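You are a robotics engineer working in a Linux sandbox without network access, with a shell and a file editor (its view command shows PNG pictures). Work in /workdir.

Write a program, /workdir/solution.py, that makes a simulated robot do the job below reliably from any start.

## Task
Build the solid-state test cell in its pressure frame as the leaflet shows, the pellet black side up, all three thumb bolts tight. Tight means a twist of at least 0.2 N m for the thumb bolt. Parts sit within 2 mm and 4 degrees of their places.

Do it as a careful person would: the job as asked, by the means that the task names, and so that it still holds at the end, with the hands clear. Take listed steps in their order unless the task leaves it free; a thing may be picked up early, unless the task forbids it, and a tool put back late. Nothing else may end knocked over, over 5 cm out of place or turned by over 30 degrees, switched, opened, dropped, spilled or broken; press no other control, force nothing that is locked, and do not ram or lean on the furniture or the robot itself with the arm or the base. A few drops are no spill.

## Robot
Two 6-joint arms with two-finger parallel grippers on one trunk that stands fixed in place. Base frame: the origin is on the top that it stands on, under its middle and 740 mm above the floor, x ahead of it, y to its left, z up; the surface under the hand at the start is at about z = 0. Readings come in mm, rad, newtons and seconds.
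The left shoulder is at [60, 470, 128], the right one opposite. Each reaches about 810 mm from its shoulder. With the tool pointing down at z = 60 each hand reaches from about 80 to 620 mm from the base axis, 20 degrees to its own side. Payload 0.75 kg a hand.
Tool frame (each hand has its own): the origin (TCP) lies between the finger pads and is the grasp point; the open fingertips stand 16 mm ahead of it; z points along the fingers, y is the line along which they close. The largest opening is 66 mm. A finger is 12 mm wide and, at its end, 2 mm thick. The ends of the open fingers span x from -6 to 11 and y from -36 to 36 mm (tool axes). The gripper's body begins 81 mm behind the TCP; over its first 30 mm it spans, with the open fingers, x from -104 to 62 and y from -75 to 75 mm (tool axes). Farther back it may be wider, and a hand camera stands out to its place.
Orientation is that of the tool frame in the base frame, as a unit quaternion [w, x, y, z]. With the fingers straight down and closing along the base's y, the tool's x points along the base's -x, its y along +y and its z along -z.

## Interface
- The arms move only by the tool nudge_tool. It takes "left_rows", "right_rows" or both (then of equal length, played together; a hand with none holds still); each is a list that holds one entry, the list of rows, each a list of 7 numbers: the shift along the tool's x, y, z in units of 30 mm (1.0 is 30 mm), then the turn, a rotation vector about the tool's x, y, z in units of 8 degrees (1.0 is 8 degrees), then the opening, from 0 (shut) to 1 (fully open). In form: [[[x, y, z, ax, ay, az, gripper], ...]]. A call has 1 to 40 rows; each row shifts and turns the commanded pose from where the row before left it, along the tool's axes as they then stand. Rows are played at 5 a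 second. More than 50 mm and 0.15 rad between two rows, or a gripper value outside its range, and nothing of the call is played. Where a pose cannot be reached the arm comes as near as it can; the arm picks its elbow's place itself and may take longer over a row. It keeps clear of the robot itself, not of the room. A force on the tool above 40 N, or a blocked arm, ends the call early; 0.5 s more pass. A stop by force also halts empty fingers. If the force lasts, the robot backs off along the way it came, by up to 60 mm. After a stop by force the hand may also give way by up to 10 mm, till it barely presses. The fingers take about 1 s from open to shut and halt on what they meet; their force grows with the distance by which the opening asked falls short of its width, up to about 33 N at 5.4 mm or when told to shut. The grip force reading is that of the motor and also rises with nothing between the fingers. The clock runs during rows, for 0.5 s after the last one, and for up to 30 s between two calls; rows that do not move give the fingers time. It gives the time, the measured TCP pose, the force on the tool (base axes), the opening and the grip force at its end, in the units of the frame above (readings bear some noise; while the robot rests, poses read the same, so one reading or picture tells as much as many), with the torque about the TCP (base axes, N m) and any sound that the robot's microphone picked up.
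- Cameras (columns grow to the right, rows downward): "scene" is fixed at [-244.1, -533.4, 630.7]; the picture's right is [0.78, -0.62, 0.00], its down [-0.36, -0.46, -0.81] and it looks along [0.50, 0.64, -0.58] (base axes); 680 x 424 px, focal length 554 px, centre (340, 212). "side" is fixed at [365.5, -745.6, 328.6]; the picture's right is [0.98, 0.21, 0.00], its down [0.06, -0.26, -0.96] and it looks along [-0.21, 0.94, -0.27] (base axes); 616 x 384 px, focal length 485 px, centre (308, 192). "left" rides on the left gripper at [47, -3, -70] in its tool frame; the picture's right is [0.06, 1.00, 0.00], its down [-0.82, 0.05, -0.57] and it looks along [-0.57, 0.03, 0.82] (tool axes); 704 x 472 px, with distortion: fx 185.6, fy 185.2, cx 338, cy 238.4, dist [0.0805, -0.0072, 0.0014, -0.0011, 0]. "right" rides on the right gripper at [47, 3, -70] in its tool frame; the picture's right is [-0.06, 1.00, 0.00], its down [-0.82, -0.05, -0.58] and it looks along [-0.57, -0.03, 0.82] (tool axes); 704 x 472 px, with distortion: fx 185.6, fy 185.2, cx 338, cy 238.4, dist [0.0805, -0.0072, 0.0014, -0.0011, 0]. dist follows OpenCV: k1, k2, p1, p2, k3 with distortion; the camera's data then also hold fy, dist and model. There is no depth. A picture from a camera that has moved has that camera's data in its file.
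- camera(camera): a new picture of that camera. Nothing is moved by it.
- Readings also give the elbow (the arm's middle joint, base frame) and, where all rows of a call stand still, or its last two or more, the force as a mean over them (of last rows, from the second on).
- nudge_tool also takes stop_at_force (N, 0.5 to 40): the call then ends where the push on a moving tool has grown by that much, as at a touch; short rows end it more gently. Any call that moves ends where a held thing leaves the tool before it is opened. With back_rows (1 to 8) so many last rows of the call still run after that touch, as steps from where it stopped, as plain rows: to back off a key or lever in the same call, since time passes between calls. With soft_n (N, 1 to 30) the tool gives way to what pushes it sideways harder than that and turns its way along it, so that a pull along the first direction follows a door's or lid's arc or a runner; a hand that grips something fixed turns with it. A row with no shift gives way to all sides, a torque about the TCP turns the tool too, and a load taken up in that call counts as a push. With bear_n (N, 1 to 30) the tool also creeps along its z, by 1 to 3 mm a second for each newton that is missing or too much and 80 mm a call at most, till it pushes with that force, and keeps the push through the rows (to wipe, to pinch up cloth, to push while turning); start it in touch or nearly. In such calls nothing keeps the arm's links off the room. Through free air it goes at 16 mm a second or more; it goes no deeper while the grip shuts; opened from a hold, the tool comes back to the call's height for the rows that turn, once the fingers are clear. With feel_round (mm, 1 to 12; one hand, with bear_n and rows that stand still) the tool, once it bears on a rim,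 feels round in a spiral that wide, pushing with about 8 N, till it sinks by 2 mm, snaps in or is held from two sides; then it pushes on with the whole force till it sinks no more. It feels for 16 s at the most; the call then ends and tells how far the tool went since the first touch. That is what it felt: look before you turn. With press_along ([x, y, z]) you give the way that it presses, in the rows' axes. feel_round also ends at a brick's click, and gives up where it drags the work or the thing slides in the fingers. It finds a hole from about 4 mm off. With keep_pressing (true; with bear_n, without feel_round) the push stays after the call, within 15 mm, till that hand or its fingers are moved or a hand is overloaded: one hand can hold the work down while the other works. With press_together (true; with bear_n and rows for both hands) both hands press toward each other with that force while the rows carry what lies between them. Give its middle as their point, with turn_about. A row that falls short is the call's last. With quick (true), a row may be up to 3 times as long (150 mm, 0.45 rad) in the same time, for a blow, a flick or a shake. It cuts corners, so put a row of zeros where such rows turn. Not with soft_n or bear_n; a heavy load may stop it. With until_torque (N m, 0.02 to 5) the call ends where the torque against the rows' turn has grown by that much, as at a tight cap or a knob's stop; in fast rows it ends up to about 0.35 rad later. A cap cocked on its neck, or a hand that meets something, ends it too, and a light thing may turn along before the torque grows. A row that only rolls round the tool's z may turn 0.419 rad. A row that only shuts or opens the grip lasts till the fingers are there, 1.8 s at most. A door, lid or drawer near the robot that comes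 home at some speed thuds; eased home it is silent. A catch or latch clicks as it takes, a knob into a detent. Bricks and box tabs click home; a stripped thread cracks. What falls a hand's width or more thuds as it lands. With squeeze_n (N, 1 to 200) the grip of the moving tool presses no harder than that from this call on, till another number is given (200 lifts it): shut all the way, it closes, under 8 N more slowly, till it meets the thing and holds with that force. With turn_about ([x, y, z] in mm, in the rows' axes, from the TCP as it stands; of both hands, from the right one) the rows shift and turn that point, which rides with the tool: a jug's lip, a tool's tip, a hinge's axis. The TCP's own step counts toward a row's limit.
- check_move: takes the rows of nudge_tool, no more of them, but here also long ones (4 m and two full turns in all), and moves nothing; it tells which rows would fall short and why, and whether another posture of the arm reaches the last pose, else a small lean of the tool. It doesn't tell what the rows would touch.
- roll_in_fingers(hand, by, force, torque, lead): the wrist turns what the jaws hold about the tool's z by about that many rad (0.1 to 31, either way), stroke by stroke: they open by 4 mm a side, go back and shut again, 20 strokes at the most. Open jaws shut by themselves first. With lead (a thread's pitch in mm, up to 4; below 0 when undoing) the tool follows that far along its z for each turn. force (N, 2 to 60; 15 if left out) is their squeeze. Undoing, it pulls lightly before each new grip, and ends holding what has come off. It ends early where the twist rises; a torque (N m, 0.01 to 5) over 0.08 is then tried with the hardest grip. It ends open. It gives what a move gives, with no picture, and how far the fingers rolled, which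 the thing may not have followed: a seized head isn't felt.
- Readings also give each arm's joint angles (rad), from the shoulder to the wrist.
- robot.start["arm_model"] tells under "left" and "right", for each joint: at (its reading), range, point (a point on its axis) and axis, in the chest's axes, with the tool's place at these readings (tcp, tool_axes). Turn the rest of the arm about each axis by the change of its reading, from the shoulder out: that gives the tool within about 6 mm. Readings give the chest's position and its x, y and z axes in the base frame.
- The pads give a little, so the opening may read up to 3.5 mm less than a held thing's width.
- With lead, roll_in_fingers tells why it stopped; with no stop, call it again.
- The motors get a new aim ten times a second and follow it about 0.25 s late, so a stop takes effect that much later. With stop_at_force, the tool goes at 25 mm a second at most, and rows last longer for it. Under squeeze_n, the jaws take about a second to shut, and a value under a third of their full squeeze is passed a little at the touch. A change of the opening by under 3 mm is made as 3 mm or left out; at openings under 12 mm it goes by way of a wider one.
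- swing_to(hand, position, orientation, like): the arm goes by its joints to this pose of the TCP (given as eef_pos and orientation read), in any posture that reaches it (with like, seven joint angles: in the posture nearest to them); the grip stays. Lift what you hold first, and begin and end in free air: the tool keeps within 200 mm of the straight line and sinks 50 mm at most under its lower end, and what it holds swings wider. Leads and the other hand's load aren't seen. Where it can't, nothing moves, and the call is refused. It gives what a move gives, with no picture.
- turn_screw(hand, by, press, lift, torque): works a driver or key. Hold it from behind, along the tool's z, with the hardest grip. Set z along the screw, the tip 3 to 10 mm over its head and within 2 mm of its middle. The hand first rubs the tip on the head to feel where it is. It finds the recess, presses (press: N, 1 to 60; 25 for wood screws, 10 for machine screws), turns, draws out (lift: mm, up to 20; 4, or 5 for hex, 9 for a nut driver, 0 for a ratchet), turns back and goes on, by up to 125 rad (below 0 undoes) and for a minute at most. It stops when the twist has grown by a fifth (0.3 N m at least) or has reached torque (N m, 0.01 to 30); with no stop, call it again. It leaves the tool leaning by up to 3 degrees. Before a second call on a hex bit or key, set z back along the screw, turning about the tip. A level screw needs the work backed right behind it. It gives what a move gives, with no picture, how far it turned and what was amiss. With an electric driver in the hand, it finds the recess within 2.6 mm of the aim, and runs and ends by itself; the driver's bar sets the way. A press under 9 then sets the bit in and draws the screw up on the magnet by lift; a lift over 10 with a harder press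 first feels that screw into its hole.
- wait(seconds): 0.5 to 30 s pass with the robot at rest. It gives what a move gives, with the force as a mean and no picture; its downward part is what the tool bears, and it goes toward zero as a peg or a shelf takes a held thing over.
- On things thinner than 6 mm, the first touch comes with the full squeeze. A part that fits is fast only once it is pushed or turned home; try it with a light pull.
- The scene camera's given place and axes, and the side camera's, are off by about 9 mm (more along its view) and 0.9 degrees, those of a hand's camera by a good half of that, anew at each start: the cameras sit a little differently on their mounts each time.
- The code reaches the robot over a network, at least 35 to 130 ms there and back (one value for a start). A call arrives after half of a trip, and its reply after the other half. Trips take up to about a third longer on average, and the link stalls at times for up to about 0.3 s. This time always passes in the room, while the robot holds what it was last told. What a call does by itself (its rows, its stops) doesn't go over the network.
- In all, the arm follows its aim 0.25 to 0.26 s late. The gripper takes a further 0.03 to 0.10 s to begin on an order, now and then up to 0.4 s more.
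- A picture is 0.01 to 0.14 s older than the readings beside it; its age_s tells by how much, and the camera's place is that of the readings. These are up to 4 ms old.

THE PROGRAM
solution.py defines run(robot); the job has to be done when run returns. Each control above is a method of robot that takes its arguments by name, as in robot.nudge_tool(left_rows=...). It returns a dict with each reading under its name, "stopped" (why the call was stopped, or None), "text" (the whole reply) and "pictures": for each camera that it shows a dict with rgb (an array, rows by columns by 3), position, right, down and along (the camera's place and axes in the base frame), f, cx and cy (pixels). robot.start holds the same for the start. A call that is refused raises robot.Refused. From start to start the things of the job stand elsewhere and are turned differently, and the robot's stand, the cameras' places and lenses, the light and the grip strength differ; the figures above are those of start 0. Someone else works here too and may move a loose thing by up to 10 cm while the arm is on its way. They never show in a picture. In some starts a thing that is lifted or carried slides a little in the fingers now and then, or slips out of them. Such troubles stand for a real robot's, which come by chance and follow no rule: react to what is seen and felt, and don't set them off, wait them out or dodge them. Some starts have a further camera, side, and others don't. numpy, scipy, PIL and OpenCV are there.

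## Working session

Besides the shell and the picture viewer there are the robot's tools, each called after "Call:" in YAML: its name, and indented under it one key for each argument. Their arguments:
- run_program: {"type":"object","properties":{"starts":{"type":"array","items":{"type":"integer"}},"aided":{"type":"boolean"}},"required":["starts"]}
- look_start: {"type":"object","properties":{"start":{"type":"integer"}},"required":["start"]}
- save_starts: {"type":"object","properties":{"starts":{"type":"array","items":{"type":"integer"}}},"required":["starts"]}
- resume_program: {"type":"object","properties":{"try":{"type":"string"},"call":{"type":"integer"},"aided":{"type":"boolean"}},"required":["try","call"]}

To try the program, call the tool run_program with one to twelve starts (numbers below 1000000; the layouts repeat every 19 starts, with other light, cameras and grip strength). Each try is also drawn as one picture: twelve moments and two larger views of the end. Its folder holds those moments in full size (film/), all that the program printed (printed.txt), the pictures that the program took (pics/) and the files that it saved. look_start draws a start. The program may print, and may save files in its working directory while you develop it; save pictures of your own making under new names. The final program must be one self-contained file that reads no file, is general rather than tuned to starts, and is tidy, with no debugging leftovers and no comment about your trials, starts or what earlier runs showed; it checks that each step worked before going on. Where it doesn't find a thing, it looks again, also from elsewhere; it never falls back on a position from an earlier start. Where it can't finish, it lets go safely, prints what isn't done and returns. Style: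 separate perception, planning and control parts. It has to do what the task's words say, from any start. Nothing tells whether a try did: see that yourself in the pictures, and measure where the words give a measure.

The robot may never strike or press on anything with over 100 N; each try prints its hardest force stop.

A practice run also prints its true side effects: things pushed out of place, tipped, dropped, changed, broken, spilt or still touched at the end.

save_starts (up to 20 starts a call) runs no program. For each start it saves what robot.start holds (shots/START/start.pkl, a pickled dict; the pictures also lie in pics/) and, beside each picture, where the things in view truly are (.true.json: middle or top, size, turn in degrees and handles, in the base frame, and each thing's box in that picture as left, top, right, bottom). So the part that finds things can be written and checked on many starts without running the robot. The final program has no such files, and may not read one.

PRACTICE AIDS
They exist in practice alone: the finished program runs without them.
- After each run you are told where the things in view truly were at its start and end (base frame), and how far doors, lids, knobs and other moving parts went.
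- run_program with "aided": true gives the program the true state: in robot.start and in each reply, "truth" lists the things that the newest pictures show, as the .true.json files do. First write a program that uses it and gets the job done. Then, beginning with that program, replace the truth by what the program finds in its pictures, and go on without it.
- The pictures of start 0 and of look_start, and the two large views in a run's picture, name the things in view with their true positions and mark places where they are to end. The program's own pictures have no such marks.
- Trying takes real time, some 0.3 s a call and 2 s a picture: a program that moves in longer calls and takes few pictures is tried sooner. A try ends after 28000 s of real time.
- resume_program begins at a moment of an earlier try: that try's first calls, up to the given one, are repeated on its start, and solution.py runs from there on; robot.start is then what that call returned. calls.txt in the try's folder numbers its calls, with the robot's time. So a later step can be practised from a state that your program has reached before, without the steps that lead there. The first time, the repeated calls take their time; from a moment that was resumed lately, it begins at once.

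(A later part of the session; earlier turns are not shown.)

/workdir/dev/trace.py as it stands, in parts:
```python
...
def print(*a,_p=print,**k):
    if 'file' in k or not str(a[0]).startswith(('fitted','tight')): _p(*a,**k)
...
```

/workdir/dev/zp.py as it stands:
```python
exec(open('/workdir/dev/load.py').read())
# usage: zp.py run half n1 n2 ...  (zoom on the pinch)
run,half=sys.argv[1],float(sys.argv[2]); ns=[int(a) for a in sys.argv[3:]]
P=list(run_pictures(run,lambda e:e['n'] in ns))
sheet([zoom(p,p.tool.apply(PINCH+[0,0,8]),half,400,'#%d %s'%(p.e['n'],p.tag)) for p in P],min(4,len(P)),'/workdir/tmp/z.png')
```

View /workdir/tmp/z.png

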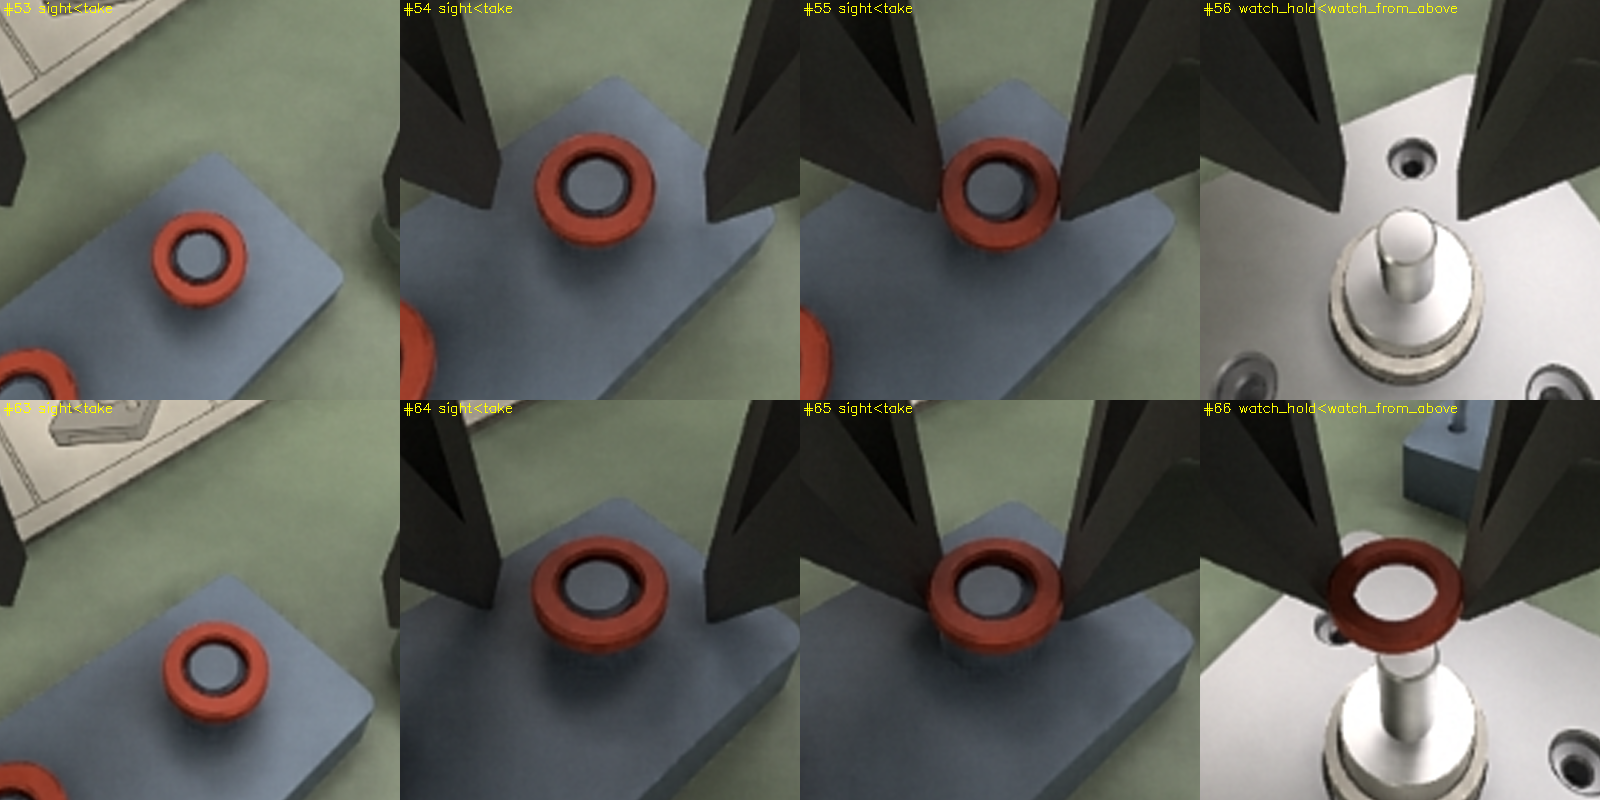

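```bash
cd /workdir; grep -n -A400 "TAKE pressure plate" runs/025_start74/notes.txt | grep -v "search\|  base\|  fitted" | cut -c1-260 | head -90
```

```text
204: 879 TAKE pressure plate right 58 [-40.49, -170.08, 0.0] to [255.0, -400.0, 0.0]
205- 888   loose #107 [-1.17, -0.24, -0.87] 0.79 173 [-0.16, -0.32, -0.72]
206- 892   loose #108 [-0.26, 0.29, 0.74] 0.77 155 
207- 894   loose #109 [0.1, -0.73, 0.12] 0.69 144 
208- 897   hold [21.53, -0.02, 24.2] 17.1 33.1
209- 906   held #110 [-0.71, 0.03, 0.91] [0.1, -0.7, -0.02] 0.66 141 z 17.93
210- 910   floor 4.7 4.2
211: 916 TAKE pressure plate right -8 [254.87, -398.82, 0.0] to [156.45, -14.17, 101.0]
212- 924   loose #111 [1.65, -5.03, 0.28] 0.51 179 [-0.3, -0.27, -0.74]
213- 931   loose #112 [0.3, 0.13, 0.18] 0.44 148 
214- 931 RECOVER the right hand is held back by something
215: 937 TAKE pressure plate right -8 [256.82, -403.72, 0.0] to [156.45, -14.17, 101.0]
216- 942   loose #113 [1.5, -3.72, 1.92] 0.48 193 [-0.26, -0.25, -0.74]
217- 950   loose #114 [0.15, 0.42, -1.54] 0.42 168 
218- 951 RECOVER the right hand is held back by something
219: 957 TAKE pressure plate right 8 [258.47, -407.02, 0.0] to [156.45, -14.17, 101.0]
220- 962   loose #115 [4.96, -2.03, 0.55] 0.35 193 [-0.37, -0.32, -0.79]
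221- 962 RECOVER the pressure plate is not where it was
222- 980 found pressure plate [262.04, -409.64, 0.0] from [258.47, -407.02, 0.0]
223: 980 TAKE pressure plate right -8 [262.04, -409.64, 0.0] to [156.45, -14.17, 101.0]
224- 986   loose #119 [-0.7, 0.06, 1.7] 0.45 170 [-0.29, -0.25, -0.73]
225- 993 RECOVER the right hand is held back by something
226: 999 TAKE pressure plate right -8 [261.35, -409.58, 0.0] to [156.45, -14.17, 101.0]
227-1005   loose #120 [-0.93, -3.01, 1.29] 0.31 193 [-0.33, -0.21, -0.66]
228-1005 RECOVER the pressure plate is not where it was
229-1021 found pressure plate [261.97, -413.14, 0.0] from [261.35, -409.58, 0.0]
230:1021 TAKE pressure plate right -8 [261.97, -413.14, 0.0] to [156.45, -14.17, 101.0]
231-1026   loose #124 [-0.65, 0.29, 0.35] 0.5 183 [-0.26, -0.28, -0.75]
232-1031 RECOVER the right hand is held back by something
233:1037 TAKE pressure plate right 8 [261.32, -412.85, 0.0] to [156.45, -14.17, 101.0]
234-1044   loose #125 [1.57, -2.49, 0.48] 0.37 193 [-0.13, -0.2, -0.67]
235-1044 RECOVER the pressure plate is not where it was
236-1061 found pressure plate [263.89, -416.09, 0.0] from [261.32, -412.85, 0.0]
237:1061 TAKE pressure plate right 8 [263.89, -416.09, 0.0] to [156.45, -14.17, 101.0]
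238-1067   loose #129 [-0.87, 0.86, 1.43] 0.47 175 [-0.27, -0.23, -0.72]
239-1072   loose #130 [1.47, 0.43, 1.85] 0.58 121 
240-1076   loose #131 [1.82, 0.11, 0.51] 0.62 95 
241-1079   hold [5.95, -0.02, 32.78] 17.1 33.0
242-1091   held #132 [-0.48, 0.14, -0.11] [-0.12, -1.64, 0.04] 0.6 95 z 119.14
244-1109   feed 5.5 19 end -6.5(-0.2,-0.7)5N | -2.4(0.5,-0.1)-2 -2.4(0.4,-0.1)-2 -2.3(0.2,-0.7)-2 -1.1(0.5,1.7)-2 -1.2(0.3,0.9)-2 -1.0(0.3,0.9)-3 -0.5(-0.2,0.1)-3 1.7(0.4,-0.3)-2 -1.2(-0.4,-0.1)-2 -2.3(0.1,1.5)-2 -2.3(0.6,0.5)-0 -3.5(0.1,-0.5)0 -3.6(0.0,0.3)-0
245-1109   held #133 [0.74, 0.01, -1.28] [-0.25, -0.31, -0.93] 0.83 94 z 101.05
249-1115 SEAT pressure plate True
250-1115 TAKE thumb bolt right -16 [222.68, -154.4, 3.5] to [121.95, 15.47, 14.3]
251-1123   loose #135 [0.54, 0.81, -1.06] 0.64 59 [0.12, 0.1, -0.1]
252-1129   loose #136 [-0.79, -0.3, -1.85] 0.8 57 
253-1132   loose #137 [-0.51, 0.22, -0.57] 0.78 39 
254-1135   hold [-30.27, 0.68, 123.2] 24.7 19.1
255-1147   held #138 [-0.17, -0.12, 0.32] [-0.35, 0.02, -0.1] 0.78 39 z 134.98
256-1150   held #139 [-0.04, 0.11, -0.4] [0.09, -0.12, 0.03] 0.79 38 z 134.52
257-1150   tip #139 [13.29, 0.0, 3.14]
260-1156 RECOVER the right hand is held back by something
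261-1171   held #140 [-17.38, 0.1, -2.12] [0.04, -8.08, 0.0] 0.76 40 z 45.07
262-1173   held #141 [-0.44, 0.07, -0.05] [-0.0, -0.2, 0.0] 0.8 40 z 44.38
263-1173   tip #141 [4.93, 0.0, 1.54]
264-1189   feed 23.5 14 end -2.6(0.0,-0.2)7N | 4.4(0.0,0.9)0 3.0(0.0,0.0)0 2.1(0.6,1.2)-0 1.3(0.3,0.5)-0 0.2(0.6,-0.4)-0 -0.3(0.8,0.1)0 -0.4(0.8,0.1)0 -1.2(-0.4,0.3)0 -1.3(-0.5,0.2)-0 -1.5(0.0,-0.1)0 -2.1(-0.1,-0.3)0 -2.1(-0.0,-0.3)1 -2.5(0.0,-0.1)4 -2.6(0.0,-
265-1189   held #142 [0.6, 0.26, -1.0] [0.07, -0.01, 0.02] 0.78 40 z 25.55
266-1193   held #143 [0.38, 0.09, -0.28] [-0.14, 0.07, -0.04] 0.8 40 z 45.99
267-1196   held #144 [0.21, 0.12, -0.28] [-0.02, 0.05, -0.01] 0.76 40 z 46.55
268-1196   tip #144 [0.0, 0.0, 0.0]
269-1209   feed 23.5 11 end -0.8(-0.5,-0.2)5N | 4.0(0.9,0.2)-0 3.0(0.8,-0.3)-2 2.8(1.3,1.2)-0 1.4(0.5,0.5)2 0.9(0.3,0.1)-0 0.9(0.3,0.1)-1 0.3(-1.0,0.5)-1 0.2(-1.1,0.4)-0 -0.1(-0.7,0.6)0 -0.6(-0.3,0.2)-0 -0.8(-0.5,-0.2)5
270-1209   held #145 [0.02, 0.11, 0.01] [-0.06, 0.0, -0.02] 0.82 40 z 26.15
271-1220   feed 23.5 11 end -0.8(-0.5,0.3)7N | 3.0(-0.8,-0.4)-2 4.2(1.2,1.3)-2 3.0(0.6,1.2)0 2.4(0.1,0.3)-2 1.2(0.0,-0.1)-0 0.1(0.1,-0.1)-1 -0.2(-0.1,-0.5)-1 -0.7(-0.4,0.3)0 -0.7(-0.5,0.3)2 -0.8(-0.5,0.3)3 -0.8(-0.5,0.3)7
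272-1220   held #146 [0.06, 0.14, -0.1] [-0.05, -0.0, -0.01] 0.84 40 z 26.35
273-1230   feed 23.5 9 end -0.8(-0.1,-0.0)5N | 3.8(2.1,6.8)-2 4.1(-0.3,0.8)-0 2.3(0.2,0.0)-1 2.0(0.6,0.9)1 1.8(0.4,0.5)0 -0.5(-0.5,-1.3)-0 -0.6(0.1,0.3)1 -0.8(-0.0,-0.0)3 -0.8(-0.1,-0.0)5
274-1230   held #147 [0.01, 0.1, -0.0] [-0.06, -0.01, -0.02] 0.8 40 z 26.15
275-1234   held #148 [0.08, 0.1, 0.21] [-0.09, 0.1, -0.03] 0.81 38 z 44.96
276-1237   held #149 [0.07, 0.13, -0.11] [-0.06, 0.02, -0.02] 0.76 40 z 44.84
277-1237   tip #149 [0.0, 0.0, 0.0]
278-1249   feed 23.5 10 end -1.1(-0.0,0.4)8N | 4.8(1.0,0.7)0 3.2(0.7,0.1)-0 2.7(0.6,-0.0)2 1.5(-0.2,0.5)1 0.5(-0.6,-0.4)-1 0.1(-0.4,0.0)0 -0.7(0.1,0.5)2 -0.7(0.1,0.5)3 -1.1(0.1,0.5)4 -1.1(-0.0,0.4)8
279-1249   held #150 [0.03, 0.17, 0.0] [-0.06, -0.0, -0.02] 0.82 40 z 25.92
280-1260   feed 23.5 11 end -0.9(-0.3,0.6)5N | 4.1(-4.4,3.8)-0 4.0(-0.4,0.9)0 2.9(-0.3,0.6)-1 2.3(-0.6,-0.1)-1 1.8(-0.4,0.4)0 1.0(0.1,-0.0)-1 0.2(-0.2,-0.3)1 0.1(-0.2,-0.3)0 -0.5(-0.2,0.7)-0 -0.9(-0.7,0.8)3 -0.9(-0.3,0.6)5
281-1260   held #151 [-0.01, 0.12, 0.03] [-0.05, 0.01, -0.01] 0.83 39 z 26.03
282-1270   feed 23.5 10 end -0.9(-0.3,-0.5)6N | 3.2(2.6,1.1)-1 3.2(1.4,1.5)0 2.5(-0.2,-0.6)-1 2.2(0.0,0.0)0 0.5(-0.9,-0.4)-1 0.4(-0.7,0.0)0 -0.7(-0.3,-0.4)-0 -0.8(-0.3,-0.5)0 -0.9(-0.3,-0.5)3 -0.9(-0.3,-0.5)6
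283-1270   held #152 [0.06, 0.11, -0.01] [-0.06, 0.02, -0.02] 0.81 40 z 26.16
284-1275   held #153 [0.13, 0.07, 0.15] [-0.06, 0.09, -0.02] 0.83 39 z 45.16
285-1277   held #154 [0.15, 0.1, -0.12] [-0.03, 0.06, -0.01] 0.79 39 z 45.55
286-1277   tip #154 [0.0, 0.0, 0.0]
287-1288   feed 23.5 9 end -0.9(0.2,-0.5)7N | 4.1(0.6,0.2)1 3.2(0.2,-0.6)-1 1.9(0.0,0.7)0 1.0(-0.1,0.3)-0 1.3(-0.1,0.3)0 -0.2(0.1,-0.8)-1 -0.5(0.3,-0.5)0 -0.9(0.2,-0.5)3 -0.9(0.2,-0.5)7
288-1288   held #155 [0.08, 0.15, 0.04] [-0.08, 0.05, -0.02] 0.83 39 z 26.07
289-1299   feed 23.5 10 end -0.5(-0.3,0.5)6N | 2.3(-2.6,8.0)-2 3.6(-1.2,1.0)-0 2.9(-0.3,-0.7)-1 2.9(-0.8,-0.5)0 1.8(-0.7,1.1)1 1.4(0.4,0.6)1 -0.3(-0.7,0.9)0 -0.4(-0.5,0.1)1 -0.5(-0.5,0.1)3 -0.5(-0.3,0.5)6
290-1299   held #156 [0.1, 0.15, 0.04] [-0.07, 0.05, -0.02] 0.78 41 z 26.43
291-1308   feed 23.5 9 end -1.0(-0.6,-0.3)7N | 3.0(-3.3,-3.2)-2 3.2(-0.8,1.6)-0 2.9(0.9,1.0)-1 3.2(0.1,0.5)-1 2.1(-0.1,0.1)-0 0.6(-0.8,0.4)1 -0.8(-0.7,-0.5)2 -0.8(-0.7,-0.5)4 -1.0(-0.6,-0.3)7
292-1308   held #157 [0.12, 0.12, 0.06] [-0.06, 0.06, -0.02] 0.77 41 z 25.92
293-1313   held #158 [0.09, 0.05, 0.03] [-0.06, 0.04, -0.02] 0.81 41 z 44.46
294-1316   held #159 [0.04, 0.08, -0.02] [-0.0, 0.04, -0.0] 0.72 43 z 45.0
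295-1316   tip #159 [0.0, 0.0, 0.0]
296-1324   feed 23.5 6 end -0.8(0.1,0.2)6N | 2.2(0.5,0.4)0 0.5(-0.1,-0.2)0 0.2(-0.0,0.2)-1 -0.7(0.2,0.3)1 -0.7(0.2,0.3)4 -0.8(0.1,0.2)6
297-1324   held #160 [0.0, 0.12, 0.05] [-0.06, 0.01, -0.02] 0.76 43 z 26.15
298-1324 RECOVER the thumb bolt won't go in
299-1334   held #161 [0.11, 0.05, 0.11] [-0.09, 0.06, -0.02] 0.7 43 z 44.92
```

```bash
cd /workdir; cat src/75_transfers.py src/20_kinematics.py src/50_calibration.py; cat dev/an32.py
```

```text
@dataclass
class Transfer:
    """One arm takes a part with one yaw and sets it down at a place with another, at the same lean."""

    cost: float
    arm: object
    thing: Thing
    lean: float
    take_yaw: float
    put_yaw: float
    place: Pose


LEANS = np.array([0, 4, -4, 8, -8, 12, -12, 16, -16, 20, -20, 25, 30, 35, 40, 45, 50, 54, 58, 61, 63, 65, 66, 67, 68, 69, 70]) * DEG
HOVER = 18.0


def fitting_leans(kind):
    """The leans with which the fingers can put a part into the frame."""
    most = {PELLET: 12, RING: 16, PLATE: 25, SLEEVE: 50, BOLT: 50}.get(kind.shape, 25)
    return LEANS[np.abs(LEANS) < (most + 0.5) * DEG]


def spread(kind):
    """The opening with which the fingers go round a part."""
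    return min(kind.width + 16.0, OPEN)


def lift_off(kind):
    """How far the hand rises to get its fingers off a part, or the part out of its holder."""
    return max(kind.shape.height - kind.tips + 14.0, 35.0)


def carrying(tool, hold, place):
    """The pose nearest to the tool's own with which the held part stands upright at a place."""
    part = tool @ hold.pose
    axes = rotation(np.cross(part.R[:, 2], UP)) @ tool.R
    if hold.kind is Kinds.plate and place.p[2] > BASE_TOP:
        axes = rot_z(wrap(place.yaw - part.yaw, 120 * DEG)) @ axes
    return Pose(place.p - axes @ hold.pose.p, axes)


def has_way(transfer, over):
    """The arm can carry the part from above where it stands to this point."""
    thing, kind = transfer.thing, transfer.thing.kind
    grip = gripping(kind, thing.pose.p, transfer.take_yaw, transfer.lean)
    return transfer.arm.planner.route(grip.shifted(UP * lift_off(kind)), gripping(kind, over, transfer.put_yaw, transfer.lean),
                                      kind.width, Hold(thing, grip.inverse() @ thing.pose, 1.0, grip)) is not None


def plan_transfer(arms, world, thing, place, leans):
    """The best way to carry a part to a place in the frame or on the table, or None."""
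    kind, best, in_frame = thing.kind, None, place.p[2] > 1.0
    rise = max(kind.entry - kind.seat + HOVER if in_frame else HOVER, kind.shape.height - kind.tips + 10.0)
    around_part = world.cloud([thing] + [t for t in world.things if t.fitted and apart(t.pose.p, thing.pose.p) < 5])
    around_place = world.cloud([thing] + [t for t in world.things if t.fitted and apart(t.pose.p, place.p) < 5])
    at, over = at_height(place.p, kind.release * in_frame), at_height(place.p, kind.entry * in_frame + HOVER)
    for lean in leans:
        if best is not None and best.cost < 6.0 * abs(lean):
            break
        for arm in arms:
            takes = sorted((cost + thing.distrust(arm, yaw, lean), yaw, lean) for cost, yaw, _ in
                           arm.planner.grips(kind, thing.pose.p, [lean], lift_off(kind), spread(kind), around_part))
            for take_cost, take_yaw, _ in takes if kind is Kinds.plate else takes[:1]:
                yaws = None
                if kind is Kinds.plate and in_frame:
                    yaws = take_yaw + place.yaw - thing.pose.yaw + np.array([0, 120, 240]) * DEG
                for put_cost, put_yaw, _ in arm.planner.grips(kind, at, [lean], rise, spread(kind), around_place, yaws)[:1]:
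                    transfer = Transfer(take_cost + put_cost, arm, thing, lean, take_yaw, put_yaw, place)
                    if (best is None or transfer.cost < best.cost) and has_way(transfer, over):
                        best = transfer
    return best


def plan_fetch(arms, world, thing, place):
    """A way to carry a part to a free spot on the table from which it can go on to its place, or None."""
    kind, cloud = thing.kind, world.cloud([thing])
    if kind is Kinds.bolt or not any(arm.planner.grips(kind, thing.pose.p, LEANS, 35.0, spread(kind), cloud) for arm in arms):
        return None
    spots = [np.array([x, y, 0.0]) for x in range(130, 425, 25) for y in range(-400, 401, 25)]
    spots = [spot for spot in spots if np.linalg.norm(cloud[:, :2] - spot[:2], axis=1).min() > kind.shape.radius + 35
             and apart(spot, thing.pose.p) > 30]
    for spot in sorted(spots, key=lambda spot: apart(spot, thing.pose.p) + 0.3 * apart(spot, place.p)):
        before, thing.pose = thing.pose, Pose(spot, thing.pose.R)
        onward = plan_transfer(arms, world, thing, place, fitting_leans(kind)[:7])
        thing.pose = before
        fetch = onward and plan_transfer(arms, world, thing, Pose(spot), LEANS)
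        if fetch:
            return fetch
    return None


HUB = np.array([0.0, 0.0, 12.0])            # the point of the tool that lies on a turned bolt's axis
BOLT_TIGHT = 9.5                            # height of a tight bolt's tip


@dataclass
class Strokes:
    """An arm turns a bolt's head from the first yaw down to the last, again and again."""

    arm: object
    bolt: Thing
    lean: float
    first: float
    last: float

    def tool(self, yaw):
        axes = tool_axes(yaw, self.lean)
        height = BOLT_TIGHT + Kinds.bolt.tips + 4.0 * np.cos(self.lean) + 4.5 * np.sin(self.lean)
        return Pose(at_height(self.bolt.pose.p, height) - axes @ HUB, axes)

    def arc(self, start, end):
        return [self.tool(yaw) for yaw in np.linspace(start, end, int(abs(end - start) / 0.125) + 2)[1:]]


def plan_strokes(arms, world, bolt):
    """The widest strokes, with the least lean, that an arm has room for; or None."""
    cloud, twists = world.cloud([bolt]), np.arange(-160, 161, 10) * DEG
    for lean in np.array([0, 8, 15, 20, 25, 30, 35]) * DEG:
        found = []
        for arm in arms:
            planner, probe = arm.planner, Strokes(arm, bolt, lean, 0.0, 0.0)
            yaws = planner.bearing(bolt.pose.p) + twists
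            room = [planner.reaches(tool, 0.02) and planner.reaches(tool.shifted(UP * 25), 0.02)
                    and arm_clearance(arm.kinematics, tool, cloud) > 12 and finger_clearance(tool, 38.0, cloud) > 1.5
                    for tool in map(probe.tool, yaws)]
            for count in range(10, 20 if lean == 0 else 15):
                for i in range(len(yaws) - count + 1):
                    if all(room[i:i + count]):
                        middle = yaws[i:i + count].mean()
                        cost = 10 * planner.strain(probe.tool(middle)) + 0.3 * abs(middle - yaws.mean()) - count
                        found.append((cost, Strokes(arm, bolt, lean, yaws[i + count - 1], yaws[i])))
        if found:
            return min(found, key=lambda option: option[0])[1]
    return None


# =====================================================================
# Arm model
# =====================================================================

JOINTS = [0, 1, 3, 4, 5, 6]                 # the moving entries of the seven joint readings
TICK = 2 * np.pi / 4096                     # one encoder step
TURN_INWARD, TURN_OUTWARD = 76.0 * DEG, 64.0 * DEG   # beyond these the arm meets its own base


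class Kinematics:
    """Closed-form model of one arm. Angles turn about z, y, y, z, y, z from the shoulder out."""

    def __init__(self, model, chest):
        at, axes, points = (np.array(model[key])[JOINTS] for key in ("at", "axis", "point"))
        self.signs, frame, frames = np.ones(6), np.eye(3), []
        for i, turn in enumerate((rot_z, rot_y, rot_y, rot_z, rot_y, rot_z)):
            self.signs[i] = np.sign(axes[i] @ frame[:, 2 if turn is rot_z else 1])
            frame = frame @ turn(self.signs[i] * at[i])
            frames.append(frame)
        self.shoulder = points[1] + chest
        self.upper = frames[1].T @ (points[2] - points[1]) * [1, 0, 1]
        self.fore = np.linalg.norm(points[4] - points[2])
        self.hand = np.linalg.norm(np.array(model["tcp"]) - points[4])
        limits = np.sort(np.array(model["range"])[JOINTS] * self.signs[:, None], axis=1)
        limits[0] = (-TURN_INWARD, TURN_OUTWARD) if self.shoulder[1] > 0 else (-TURN_OUTWARD, TURN_INWARD)
        self.low, self.high = limits.T

    def chain(self, a):
        """Elbow, wrist centre, the six joint axes and the tool's pose."""
        plane = rot_z(a[0])
        fore = plane @ rot_y(a[1] + a[2])
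        rolled = fore @ rot_z(a[3])
        tool = rolled @ rot_y(a[4]) @ rot_z(a[5])
        elbow = self.shoulder + plane @ rot_y(a[1]) @ self.upper
        wrist = elbow + self.fore * fore[:, 2]
        axes = np.array([UP, plane[:, 1], plane[:, 1], fore[:, 2], rolled[:, 1], tool[:, 2]])
        return elbow, wrist, axes, Pose(wrist + self.hand * tool[:, 2], tool)

    def forward(self, a):
        return self.chain(a)[3]

    def jacobian(self, a, point):
        """Shift of a point carried by the tool, and the tool's turn, for each joint."""
        elbow, wrist, axes, _ = self.chain(a)
        pivots = np.array([self.shoulder, self.shoulder, elbow, wrist, wrist, wrist])
        return np.vstack([np.cross(axes, point - pivots).T, axes.T])

    def weight_torque(self, a):
        """Torque of the arm's own weight about each joint, in N m."""
        elbow, wrist, axes, tool = self.chain(a)
        masses = ((1, 0.8, 0.3 * self.shoulder + 0.7 * elbow), (2, 0.75, 0.4 * elbow + 0.6 * wrist),
                  (5, 0.75, tool.apply([-8.0, 0.0, -115.0])))
        pivots = np.array([self.shoulder, self.shoulder, elbow, wrist, wrist, wrist])
        torque = np.zeros(6)
        for link, mass, centre in masses:
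            arm = centre - pivots[:link + 1]
            torque[:link + 1] += 9.81e-3 * mass * (axes[:link + 1, 1] * arm[:, 0] - axes[:link + 1, 0] * arm[:, 1])
        return torque

    def inverse(self, pose):
        """Joint angles with the elbow up, or None where the arm is too short."""
        x, y, z = pose.p - self.hand * pose.R[:, 2] - self.shoulder
        reach, upper = np.sqrt(x * x + y * y + z * z), np.hypot(self.upper[0], self.upper[2])
        bend = (reach ** 2 - upper ** 2 - self.fore ** 2) / (2 * upper * self.fore)
        if abs(bend) > 0.985:
            return None
        bend, kink = np.arccos(bend), np.arctan2(self.upper[0], self.upper[2])
        rise = np.arctan2(self.fore * np.sin(bend), upper + self.fore * np.cos(bend))
        a0, a1, a2 = np.arctan2(y, x), np.arctan2(np.hypot(x, y), z) - rise - kink, bend + kink
        M = rot_y(a1 + a2).T @ rot_z(a0).T @ pose.R
        return np.array([a0, a1, a2, np.arctan2(M[1, 2], M[0, 2]), np.arccos(np.clip(M[2, 2], -1, 1)),
                         np.arctan2(M[2, 1], -M[2, 0])])

    def allows(self, a, margin=0.0):
        """Within the joint ranges and clear of the straight wrist."""
        slack = margin + np.array([0.0, 0.03, 0.03, 0.05, 0.05, 0.05])
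        return a is not None and a[4] > 0.3 and bool(np.all(a >= self.low + slack) and np.all(a <= self.high - slack))


# =====================================================================
# Perception: where the tool and its camera truly are
# =====================================================================

class Calibration:
    """One arm's hidden errors: joint offsets, bending under weight, and the camera's seat on the hand."""

    DOUBT = np.r_[np.full(6, 0.03), 0.002, 0.002, 0.02, 0.02, np.full(3, 5.0), np.full(3, 0.01)]
    USUAL_TORQUE = np.array([0.0, 6.0, 3.4, 0.0, 0.0, 0.0])

    def __init__(self, kinematics, nominal_mount):
        self.kinematics, self.nominal_mount = kinematics, nominal_mount
        self.values = np.zeros(len(self.DOUBT))
        self.finger_sightings, self.base_sightings = [], []

    def deflection(self, a):
        load = self.kinematics.weight_torque(a) - self.USUAL_TORQUE
        return self.values[:6] + np.r_[0.0, self.values[6:10], 0.0] * load

    def tool(self, a):
        return self.kinematics.forward(a + self.deflection(a))

    def angles_for(self, pose):
        """The joint readings at which the tool truly has this pose, or None."""
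        a = self.kinematics.inverse(pose)
        return None if a is None else a - self.deflection(a - self.values[:6])

    @property
    def mount(self):
        return self.nominal_mount.varied(self.values[10:])

    def note_fingers(self, picture, fit):
        turn = np.kron(np.eye(2), picture.tool.R)
        doubt = np.linalg.inv(turn.T @ fit.information @ turn) * 4 + np.diag(np.square([0.15] * 3 + [0.002] * 3))
        self.finger_sightings.append((picture.camera.inverse() @ fit.pose, np.linalg.cholesky(np.linalg.inv(doubt)).T))

    def note_base(self, picture, fit):
        doubt = np.linalg.inv(fit.information + 1e-6 * np.eye(6)) + reading_doubt(picture, fit.pose.p)
        self.base_sightings.append((picture.angles, picture.camera.inverse() @ fit.pose,
                                    np.linalg.cholesky(np.linalg.inv(doubt)).T))

    def misfits(self, base):
        mount = self.mount
        parts = [weight @ Pose(np.zeros(3)).change_to(mount @ seen) for seen, weight in self.finger_sightings]
        parts += [weight @ base.change_to(self.tool(a) @ mount @ seen) for a, seen, weight in self.base_sightings]
        return [part / (1 + part @ part / 30) ** 0.25 for part in parts] + [self.values / self.DOUBT]


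def reading_doubt(picture, point, shift=0.35, turn=0.002):
    """Covariance of a thing's pose that comes from the unknown rest of the camera's own pose."""
    carry = np.eye(6)
    carry[:3, 3:] = np.cross(np.eye(3), point - picture.camera.p).T
    return carry @ np.diag(np.square([shift] * 3 + [turn] * 3)) @ carry.T


def calibrate(calibrations, base):
    """Fits both arms' errors and the base's place on the table to all sightings; returns that place."""
    count = len(Calibration.DOUBT)

    def misfits(x):
        moved = base.varied(np.array([x[0], x[1], 0, 0, 0, x[2]]))
        parts = [x[:3] / [50.0, 50.0, 1.0]]
        for i, calibration in enumerate(calibrations):
            calibration.values = x[3 + i * count:3 + (i + 1) * count]
            parts += calibration.misfits(moved)
        return np.concatenate(parts)

    x = np.concatenate([np.zeros(3)] + [c.values for c in calibrations])
    scale = np.concatenate([[5.0, 5.0, 0.02]] + [c.DOUBT for c in calibrations])
    x = least_squares(misfits, x, x_scale=scale, max_nfev=8).x
    misfits(x)
    return base.varied(np.array([x[0], x[1], 0, 0, 0, x[2]]))


def find_fingertips(picture):
    shape, doubt = Fingertips(picture.opening), [6.0] * 3 + [0.012] * 3
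    picture.masked[:] = 0
    fits = [fit_pose(picture, shape, picture.tool.shifted(depth * picture.camera.R[:, 2]), doubt, 16.0, tries=2)
            for depth in (-12, -6, 0, 6, 12)]
    picture.mask_fingers()
    return max(fits, key=lambda fit: fit.support)
exec(open('/workdir/dev/load.py').read())
run=sys.argv[1]; s=int(run.split('start')[1])%19
st=pickle.load(open(f'/workdir/shots/{s}/start.pkl','rb'))
class R: start=st
W=World(); L=Link(R); A={h:Arm(L,h,W) for h in('left','right')}
LOG,M=pickle.load(open(f'runs/{run}/log.pkl','rb'))
t0,t1=float(sys.argv[2]),float(sys.argv[3]); line=[];prev=None
for m in M:
    if not(t0<=m[6]<=t1) : continue
    a=A[m[1]]; a.calibration.values=m[11]; z=a.calibration.tool(m[5]).apply(PINCH)[2]
    if m[0]=='play':
        if len(line)>5: print(prev,' '.join(line))
        line=[]
    else: line.append('%.1f:%.0f'%(z,m[10][2])); prev='%d %s %s'%(m[6],m[1][0],m[7])
```

```bash
cd /workdir; grep -h "survey" runs/025_start*/notes.txt | cut -c1-200; for s in 57 58 59 60 62 64 68 69 70 72 74 75; do python3 - <<E
import re
t=open('runs/025_start$s/notes.txt').read()
print($s, ' '.join('%s:%s'%(m[0][:5]+m[1][0],m[2]) for m in re.findall(r'TAKE (.*?) (left|right) -?\d+ \[(.*?)\]',t) if m[0][:5] in('white','press','black','brass'))[:330])
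E
done
```

```text
 178 survey [244.61, 105.11, 0.0] 0.65 [12, 10] [[0.74, -0.2, 0.34, -1.53, -0.15, -2.66], [-0.54, -0.15, 0.13, 1.79, -0.34, -0.91]]
 179 survey [186.11, -65.19, 0.0] -82.01 [9, 11] [[0.86, -0.12, 0.39, -1.0, 1.44, 1.54], [-0.07, -0.2, 0.13, 0.81, -0.3, -0.34]]
 179 survey [212.02, 24.04, 0.0] -76.76 [11, 11] [[0.71, -0.14, -0.21, -1.27, 0.63, -0.86], [-0.04, -0.5, 0.42, 1.09, -1.59, -3.1]]
 180 survey [227.56, 4.41, 0.0] 49.29 [11, 11] [[0.71, -0.09, -0.4, -2.1, -0.29, -0.66], [-0.82, 0.43, 0.24, 0.93, 0.31, -1.5]]
 179 survey [277.95, -30.54, 0.0] 102.24 [12, 12] [[0.03, 0.27, -0.46, 1.35, -0.36, 0.41], [0.58, 0.48, -0.14, -1.0, -2.47, -0.28]]
 177 survey [286.18, 15.74, 0.0] 18.46 [12, 11] [[0.03, 0.34, -0.61, 0.04, 0.09, -4.3], [0.76, 0.59, -0.69, -2.29, -0.11, 1.46]]
 179 survey [180.5, -72.31, 0.0] -169.85 [9, 12] [[-0.71, -0.18, 0.17, 2.54, -0.72, -0.07], [-0.57, -0.59, -0.12, 2.88, -1.04, -4.33]]
 178 survey [140.09, 79.08, 0.0] 23.44 [10, 8] [[0.82, -0.43, 0.55, -1.61, 0.47, 2.82], [-0.75, 0.04, -0.17, 1.92, 0.81, -2.56]]
 262 survey [193.92, -53.81, 0.0] -5.26 [13, 15] [[-0.03, -0.89, 1.02, -0.48, 0.08, 1.14], [-1.54, -0.73, 0.61, 4.08, 1.97, -4.8]]
 182 survey [234.33, 57.91, 0.0] -91.38 [11, 11] [[-0.01, 0.17, -0.01, 1.79, 0.74, 2.9], [0.16, 0.17, -0.7, 1.1, -0.83, 3.01]]
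 165 survey [155.67, -14.25, 0.0] -70.58 [5, 7] [[2.74, -0.51, 0.17, -7.23, 1.84, 1.14], [0.36, -0.43, 0.68, -0.84, 0.49, -0.96]]
 188 survey [297.65, -35.7, 0.0] -72.07 [11, 13] [[-1.36, 0.55, -0.25, 4.12, -2.8, -2.71], [-1.18, -0.22, 0.11, 3.09, -2.3, -4.9]]
57 whitel:194.45, 322.38, 0.0
58 whiter:188.09, 56.69, 0.0
59 whitel:163.35, 289.24, 0.0 brassr:274.28, -115.72, 0.0 blackr:206.35, -120.48, 0.0 pressr:13.46, -234.76, 0.0 pressr:129.26, -199.37, 0.0
60 whitel:322.28, 413.16, 0.0 brassl:528.77, 305.98, 0.0 blackr:361.44, -67.35, 0.0 pressr:82.37, -271.33, 0.0
62 whitel:469.04, 252.22, 0.0
64 whitel:163.71, 202.74, 0.0 brassl:436.5, 379.3, 0.0 blackr:185.91, -144.48, 0.0 pressr:248.18, -307.71, 0.0 pressr:250.97, -312.04, 0.0 pressr:249.34, -310.34, 0.0
68 whitel:48.63, 244.58, 0.0 brassl:105.78, 139.25, 0.0 blackl:89.6, 47.49, 0.0
69 whitel:-18.7, 104.06, 0.0 whitel:128.64, 225.52, 0.0
70 whitel:178.19, 83.54, 0.0
72 whitel:90.76, 129.99, 0.0 brassl:165.02, 350.12, 0.0 blackr:163.47, -74.62, 0.0 pressr:83.56, -241.33, 0.0
74 whitel:106.9, 170.03, 0.0 brassr:283.87, 59.28, 0.0 blackr:317.55, -76.02, 0.0 pressr:-40.49, -170.08, 0.0 pressr:254.87, -398.82, 0.0 pressr:256.82, -403.72, 0.0 pressr:258.47, -407.02, 0.0 pressr:262.04, -409.64, 0.0 pressr:261.35, -409.58, 0.0 pressr:261.97, -413.14, 0.0 pressr:261.32, -412.85, 0.0 pressr:263.89, -416.09, 0.0
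75 whitel:320.34, 106.9, 0.0
```

```bash
cd /workdir; python3 dev/zp.py 025_start74 150 109 110 111 112 130 135 138 139
```

```text
(no output)
```

View /workdir/tmp/z.png

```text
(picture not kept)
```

```bash
cd /workdir; echo == 72; grep -A400 "TAKE thumb" runs/025_start72/notes.txt | grep -v "  base\|  fitted" | cut -c1-200 | tail -42; echo == 64; grep -A28 -m1 "TAKE pressure" runs/025_start64/notes.txt | grep -v "  base\|  fitted" | cut -c1-200
```

```text
== 72
 920 TAKE thumb bolt right 25 [298.38, -294.74, 3.5] to [212.32, 97.07, 14.3]
 928   loose #119 [1.43, 1.93, 0.29] 0.57 114 [-0.04, 0.08, -0.04]
 934   loose #120 [0.45, 1.04, 0.28] 0.62 118 
 938   loose #121 [-1.47, 0.94, 0.57] 0.86 97 
 940   hold [53.2, 0.61, 115.66] 24.6 17.7
 950   held #122 [1.35, -0.26, 2.15] [0.11, -0.09, -0.05] 0.91 111 z 130.5
 953   held #123 [-0.59, 0.11, 0.76] [-0.08, -0.21, 0.04] 0.81 111 z 130.17
 953   tip #123 [1.85, 0.0, -0.91]
 983   feed 100.7 27 end -100.7(0.2,0.8)8N | 3.5(-0.8,-1.0)-1 3.4(-0.0,0.1)-3 1.9(-0.0,0.2)1 -0.2(-0.2,-0.5)3 -1.2(-0.3,-0.5)2 -2.9(-0.2,-0.0)1 -3.9(0.7,0.2)1 -6.2(0.3,0.1)1 -8.1(0.1,0.0)2 -9.8(0.5,0.
 983   held #124 [-0.82, 0.03, 0.35] [0.02, 0.0, -0.01] 0.92 43 z 14.31
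 989 SEAT thumb bolt True
 989 TAKE thumb bolt right 20 [282.07, -244.1, 3.5] to [278.91, 56.55, 14.3]
 995   loose #126 [0.77, 2.38, -0.96] 0.66 112 [-0.39, 0.08, 0.01]
1000   loose #127 [0.43, 0.08, 0.51] 0.61 118 
1005   loose #128 [-1.37, 0.09, 0.6] 0.75 93 
1007 STOP stopped in row 6 (right hand): the held thing left the tool; the commanded pose is now the measured one
1007 RECOVER the right arm was stopped: stopped in row 6 (right hand): the held thing left the tool; the commanded pose is now the measured one
1027   search 85 27.0 0.89 [257.71, -249.19, 0.0]
1027 found thumb bolt [276.75, -239.29, 3.5] from [281.42, -242.24, 3.5]
1027 TAKE thumb bolt right 20 [263.21, -193.35, 3.5] to [278.91, 56.55, 14.3]
1032   loose #132 [-0.44, -0.51, -0.21] 0.84 110 [-0.27, 0.09, -0.02]
1038   loose #133 [0.08, -0.63, 0.78] 0.81 116 
1041   loose #134 [0.44, -0.11, 0.07] 0.83 95 
1044   hold [42.8, 0.19, 122.46] 24.8 19.1
1054   held #135 [-0.46, -0.62, 0.02] [0.46, -0.27, -0.17] 0.8 108 z 134.26
1057   held #136 [-0.8, 0.07, 0.43] [-0.06, -0.39, 0.02] 0.89 108 z 133.4
1057   tip #136 [-2.43, 0.0, 0.82]
1092   feed 100.7 32 end -100.4(0.0,-0.1)7N | 2.9(-0.8,-2.2)-2 2.9(-0.6,-0.3)-2 1.1(0.6,-0.5)2 -0.2(0.3,0.2)1 -0.8(-0.2,-0.7)0 -0.5(-0.1,-0.8)2 -4.9(0.5,-0.5)2 -6.9(0.5,-0.5)1 -7.5(0.5,-0.5)2 -8.2(0.6
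1092   held #137 [-0.51, -0.05, 0.63] [-0.03, 0.11, 0.01] 0.89 42 z 14.19
1098 SEAT thumb bolt True
1098 TAKE thumb bolt right 4 [276.75, -239.29, 3.5] to [210.53, 19.15, 14.3]
1103   loose #139 [-0.22, 0.6, -0.7] 0.56 95 [-0.49, 0.08, -0.04]
1107   loose #140 [0.24, 0.01, 0.35] 0.47 104 
1111   loose #141 [2.34, -2.55, 0.34] 0.43 91 
1114   hold [10.85, -2.54, 125.95] 24.8 19.3
1123   held #142 [0.06, -1.29, 0.27] [1.89, 0.03, -0.14] 0.83 96 z 132.79
1125   held #143 [-1.25, -0.29, -0.15] [0.24, -0.78, -0.04] 0.96 93 z 133.68
1125   tip #143 [-1.0, 0.0, 0.06]
1125 RECOVER a pose is out of the right arm's reach
== 64
 826 TAKE pressure plate right 0 [248.18, -307.71, 0.0] to [286.18, 15.29, 101.0]
 832   loose #113 [-0.16, 1.03, -0.12] 0.79 170 [-0.42, -0.27, -0.74]
 837   loose #114 [0.06, 0.1, 0.14] 0.77 122 
 840   loose #115 [-0.26, -0.09, -0.11] 0.86 91 
 842   hold [1.96, 0.09, 32.73] 17.0 32.6
 845 STOP stopped in row 8 (right hand): the held thing left the tool; the commanded pose is now the measured one
 845 RECOVER the right arm was stopped: stopped in row 8 (right hand): the held thing left the tool; the commanded pose is now the measured one
 864   search 59 13.6 0.71 [250.97, -312.04, 0.0]
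 864   search 59 13.6 0.0 None
 864   search 59 13.6 0.0 None
 864   search 59 13.6 0.0 None
 864   search 59 13.6 0.0 None
 864   search 59 13.6 0.0 None
 864   search 59 13.6 0.0 None
 864   search 59 13.6 0.0 None
 864   search 59 13.6 0.0 None
 864   search 59 13.6 0.0 None
 864   search 59 13.6 0.27 [400.21, -188.51, 27.0]
 864   search 59 13.6 0.0 None
 864   search 59 13.6 0.0 None
 864 found pressure plate [250.97, -312.04, 0.0] from [250.33, -301.48, 0.0]
 864 TAKE pressure plate right 0 [250.97, -312.04, 0.0] to [286.18, 15.29, 101.0]
 869   loose #119 [-0.15, 0.42, -0.18] 0.78 190 [-0.3, -0.24, -0.67]
 874   loose #120 [0.08, 0.11, 0.22] 0.76 158 
 877   loose #121 [-0.82, 0.16, 0.02] 0.83 115 
 879   hold [1.48, 0.07, 32.58] 17.0 33.3
 881 STOP stopped in row 5 (right hand): the held thing left the tool; the commanded pose is now the measured one
 881 RECOVER the right arm was stopped: stopped in row 5 (right hand): the held thing left the tool; the commanded pose is now the measured one
 901 found pressure plate [249.34, -310.34, 0.0] from [249.55, -313.35, 0.0]
```

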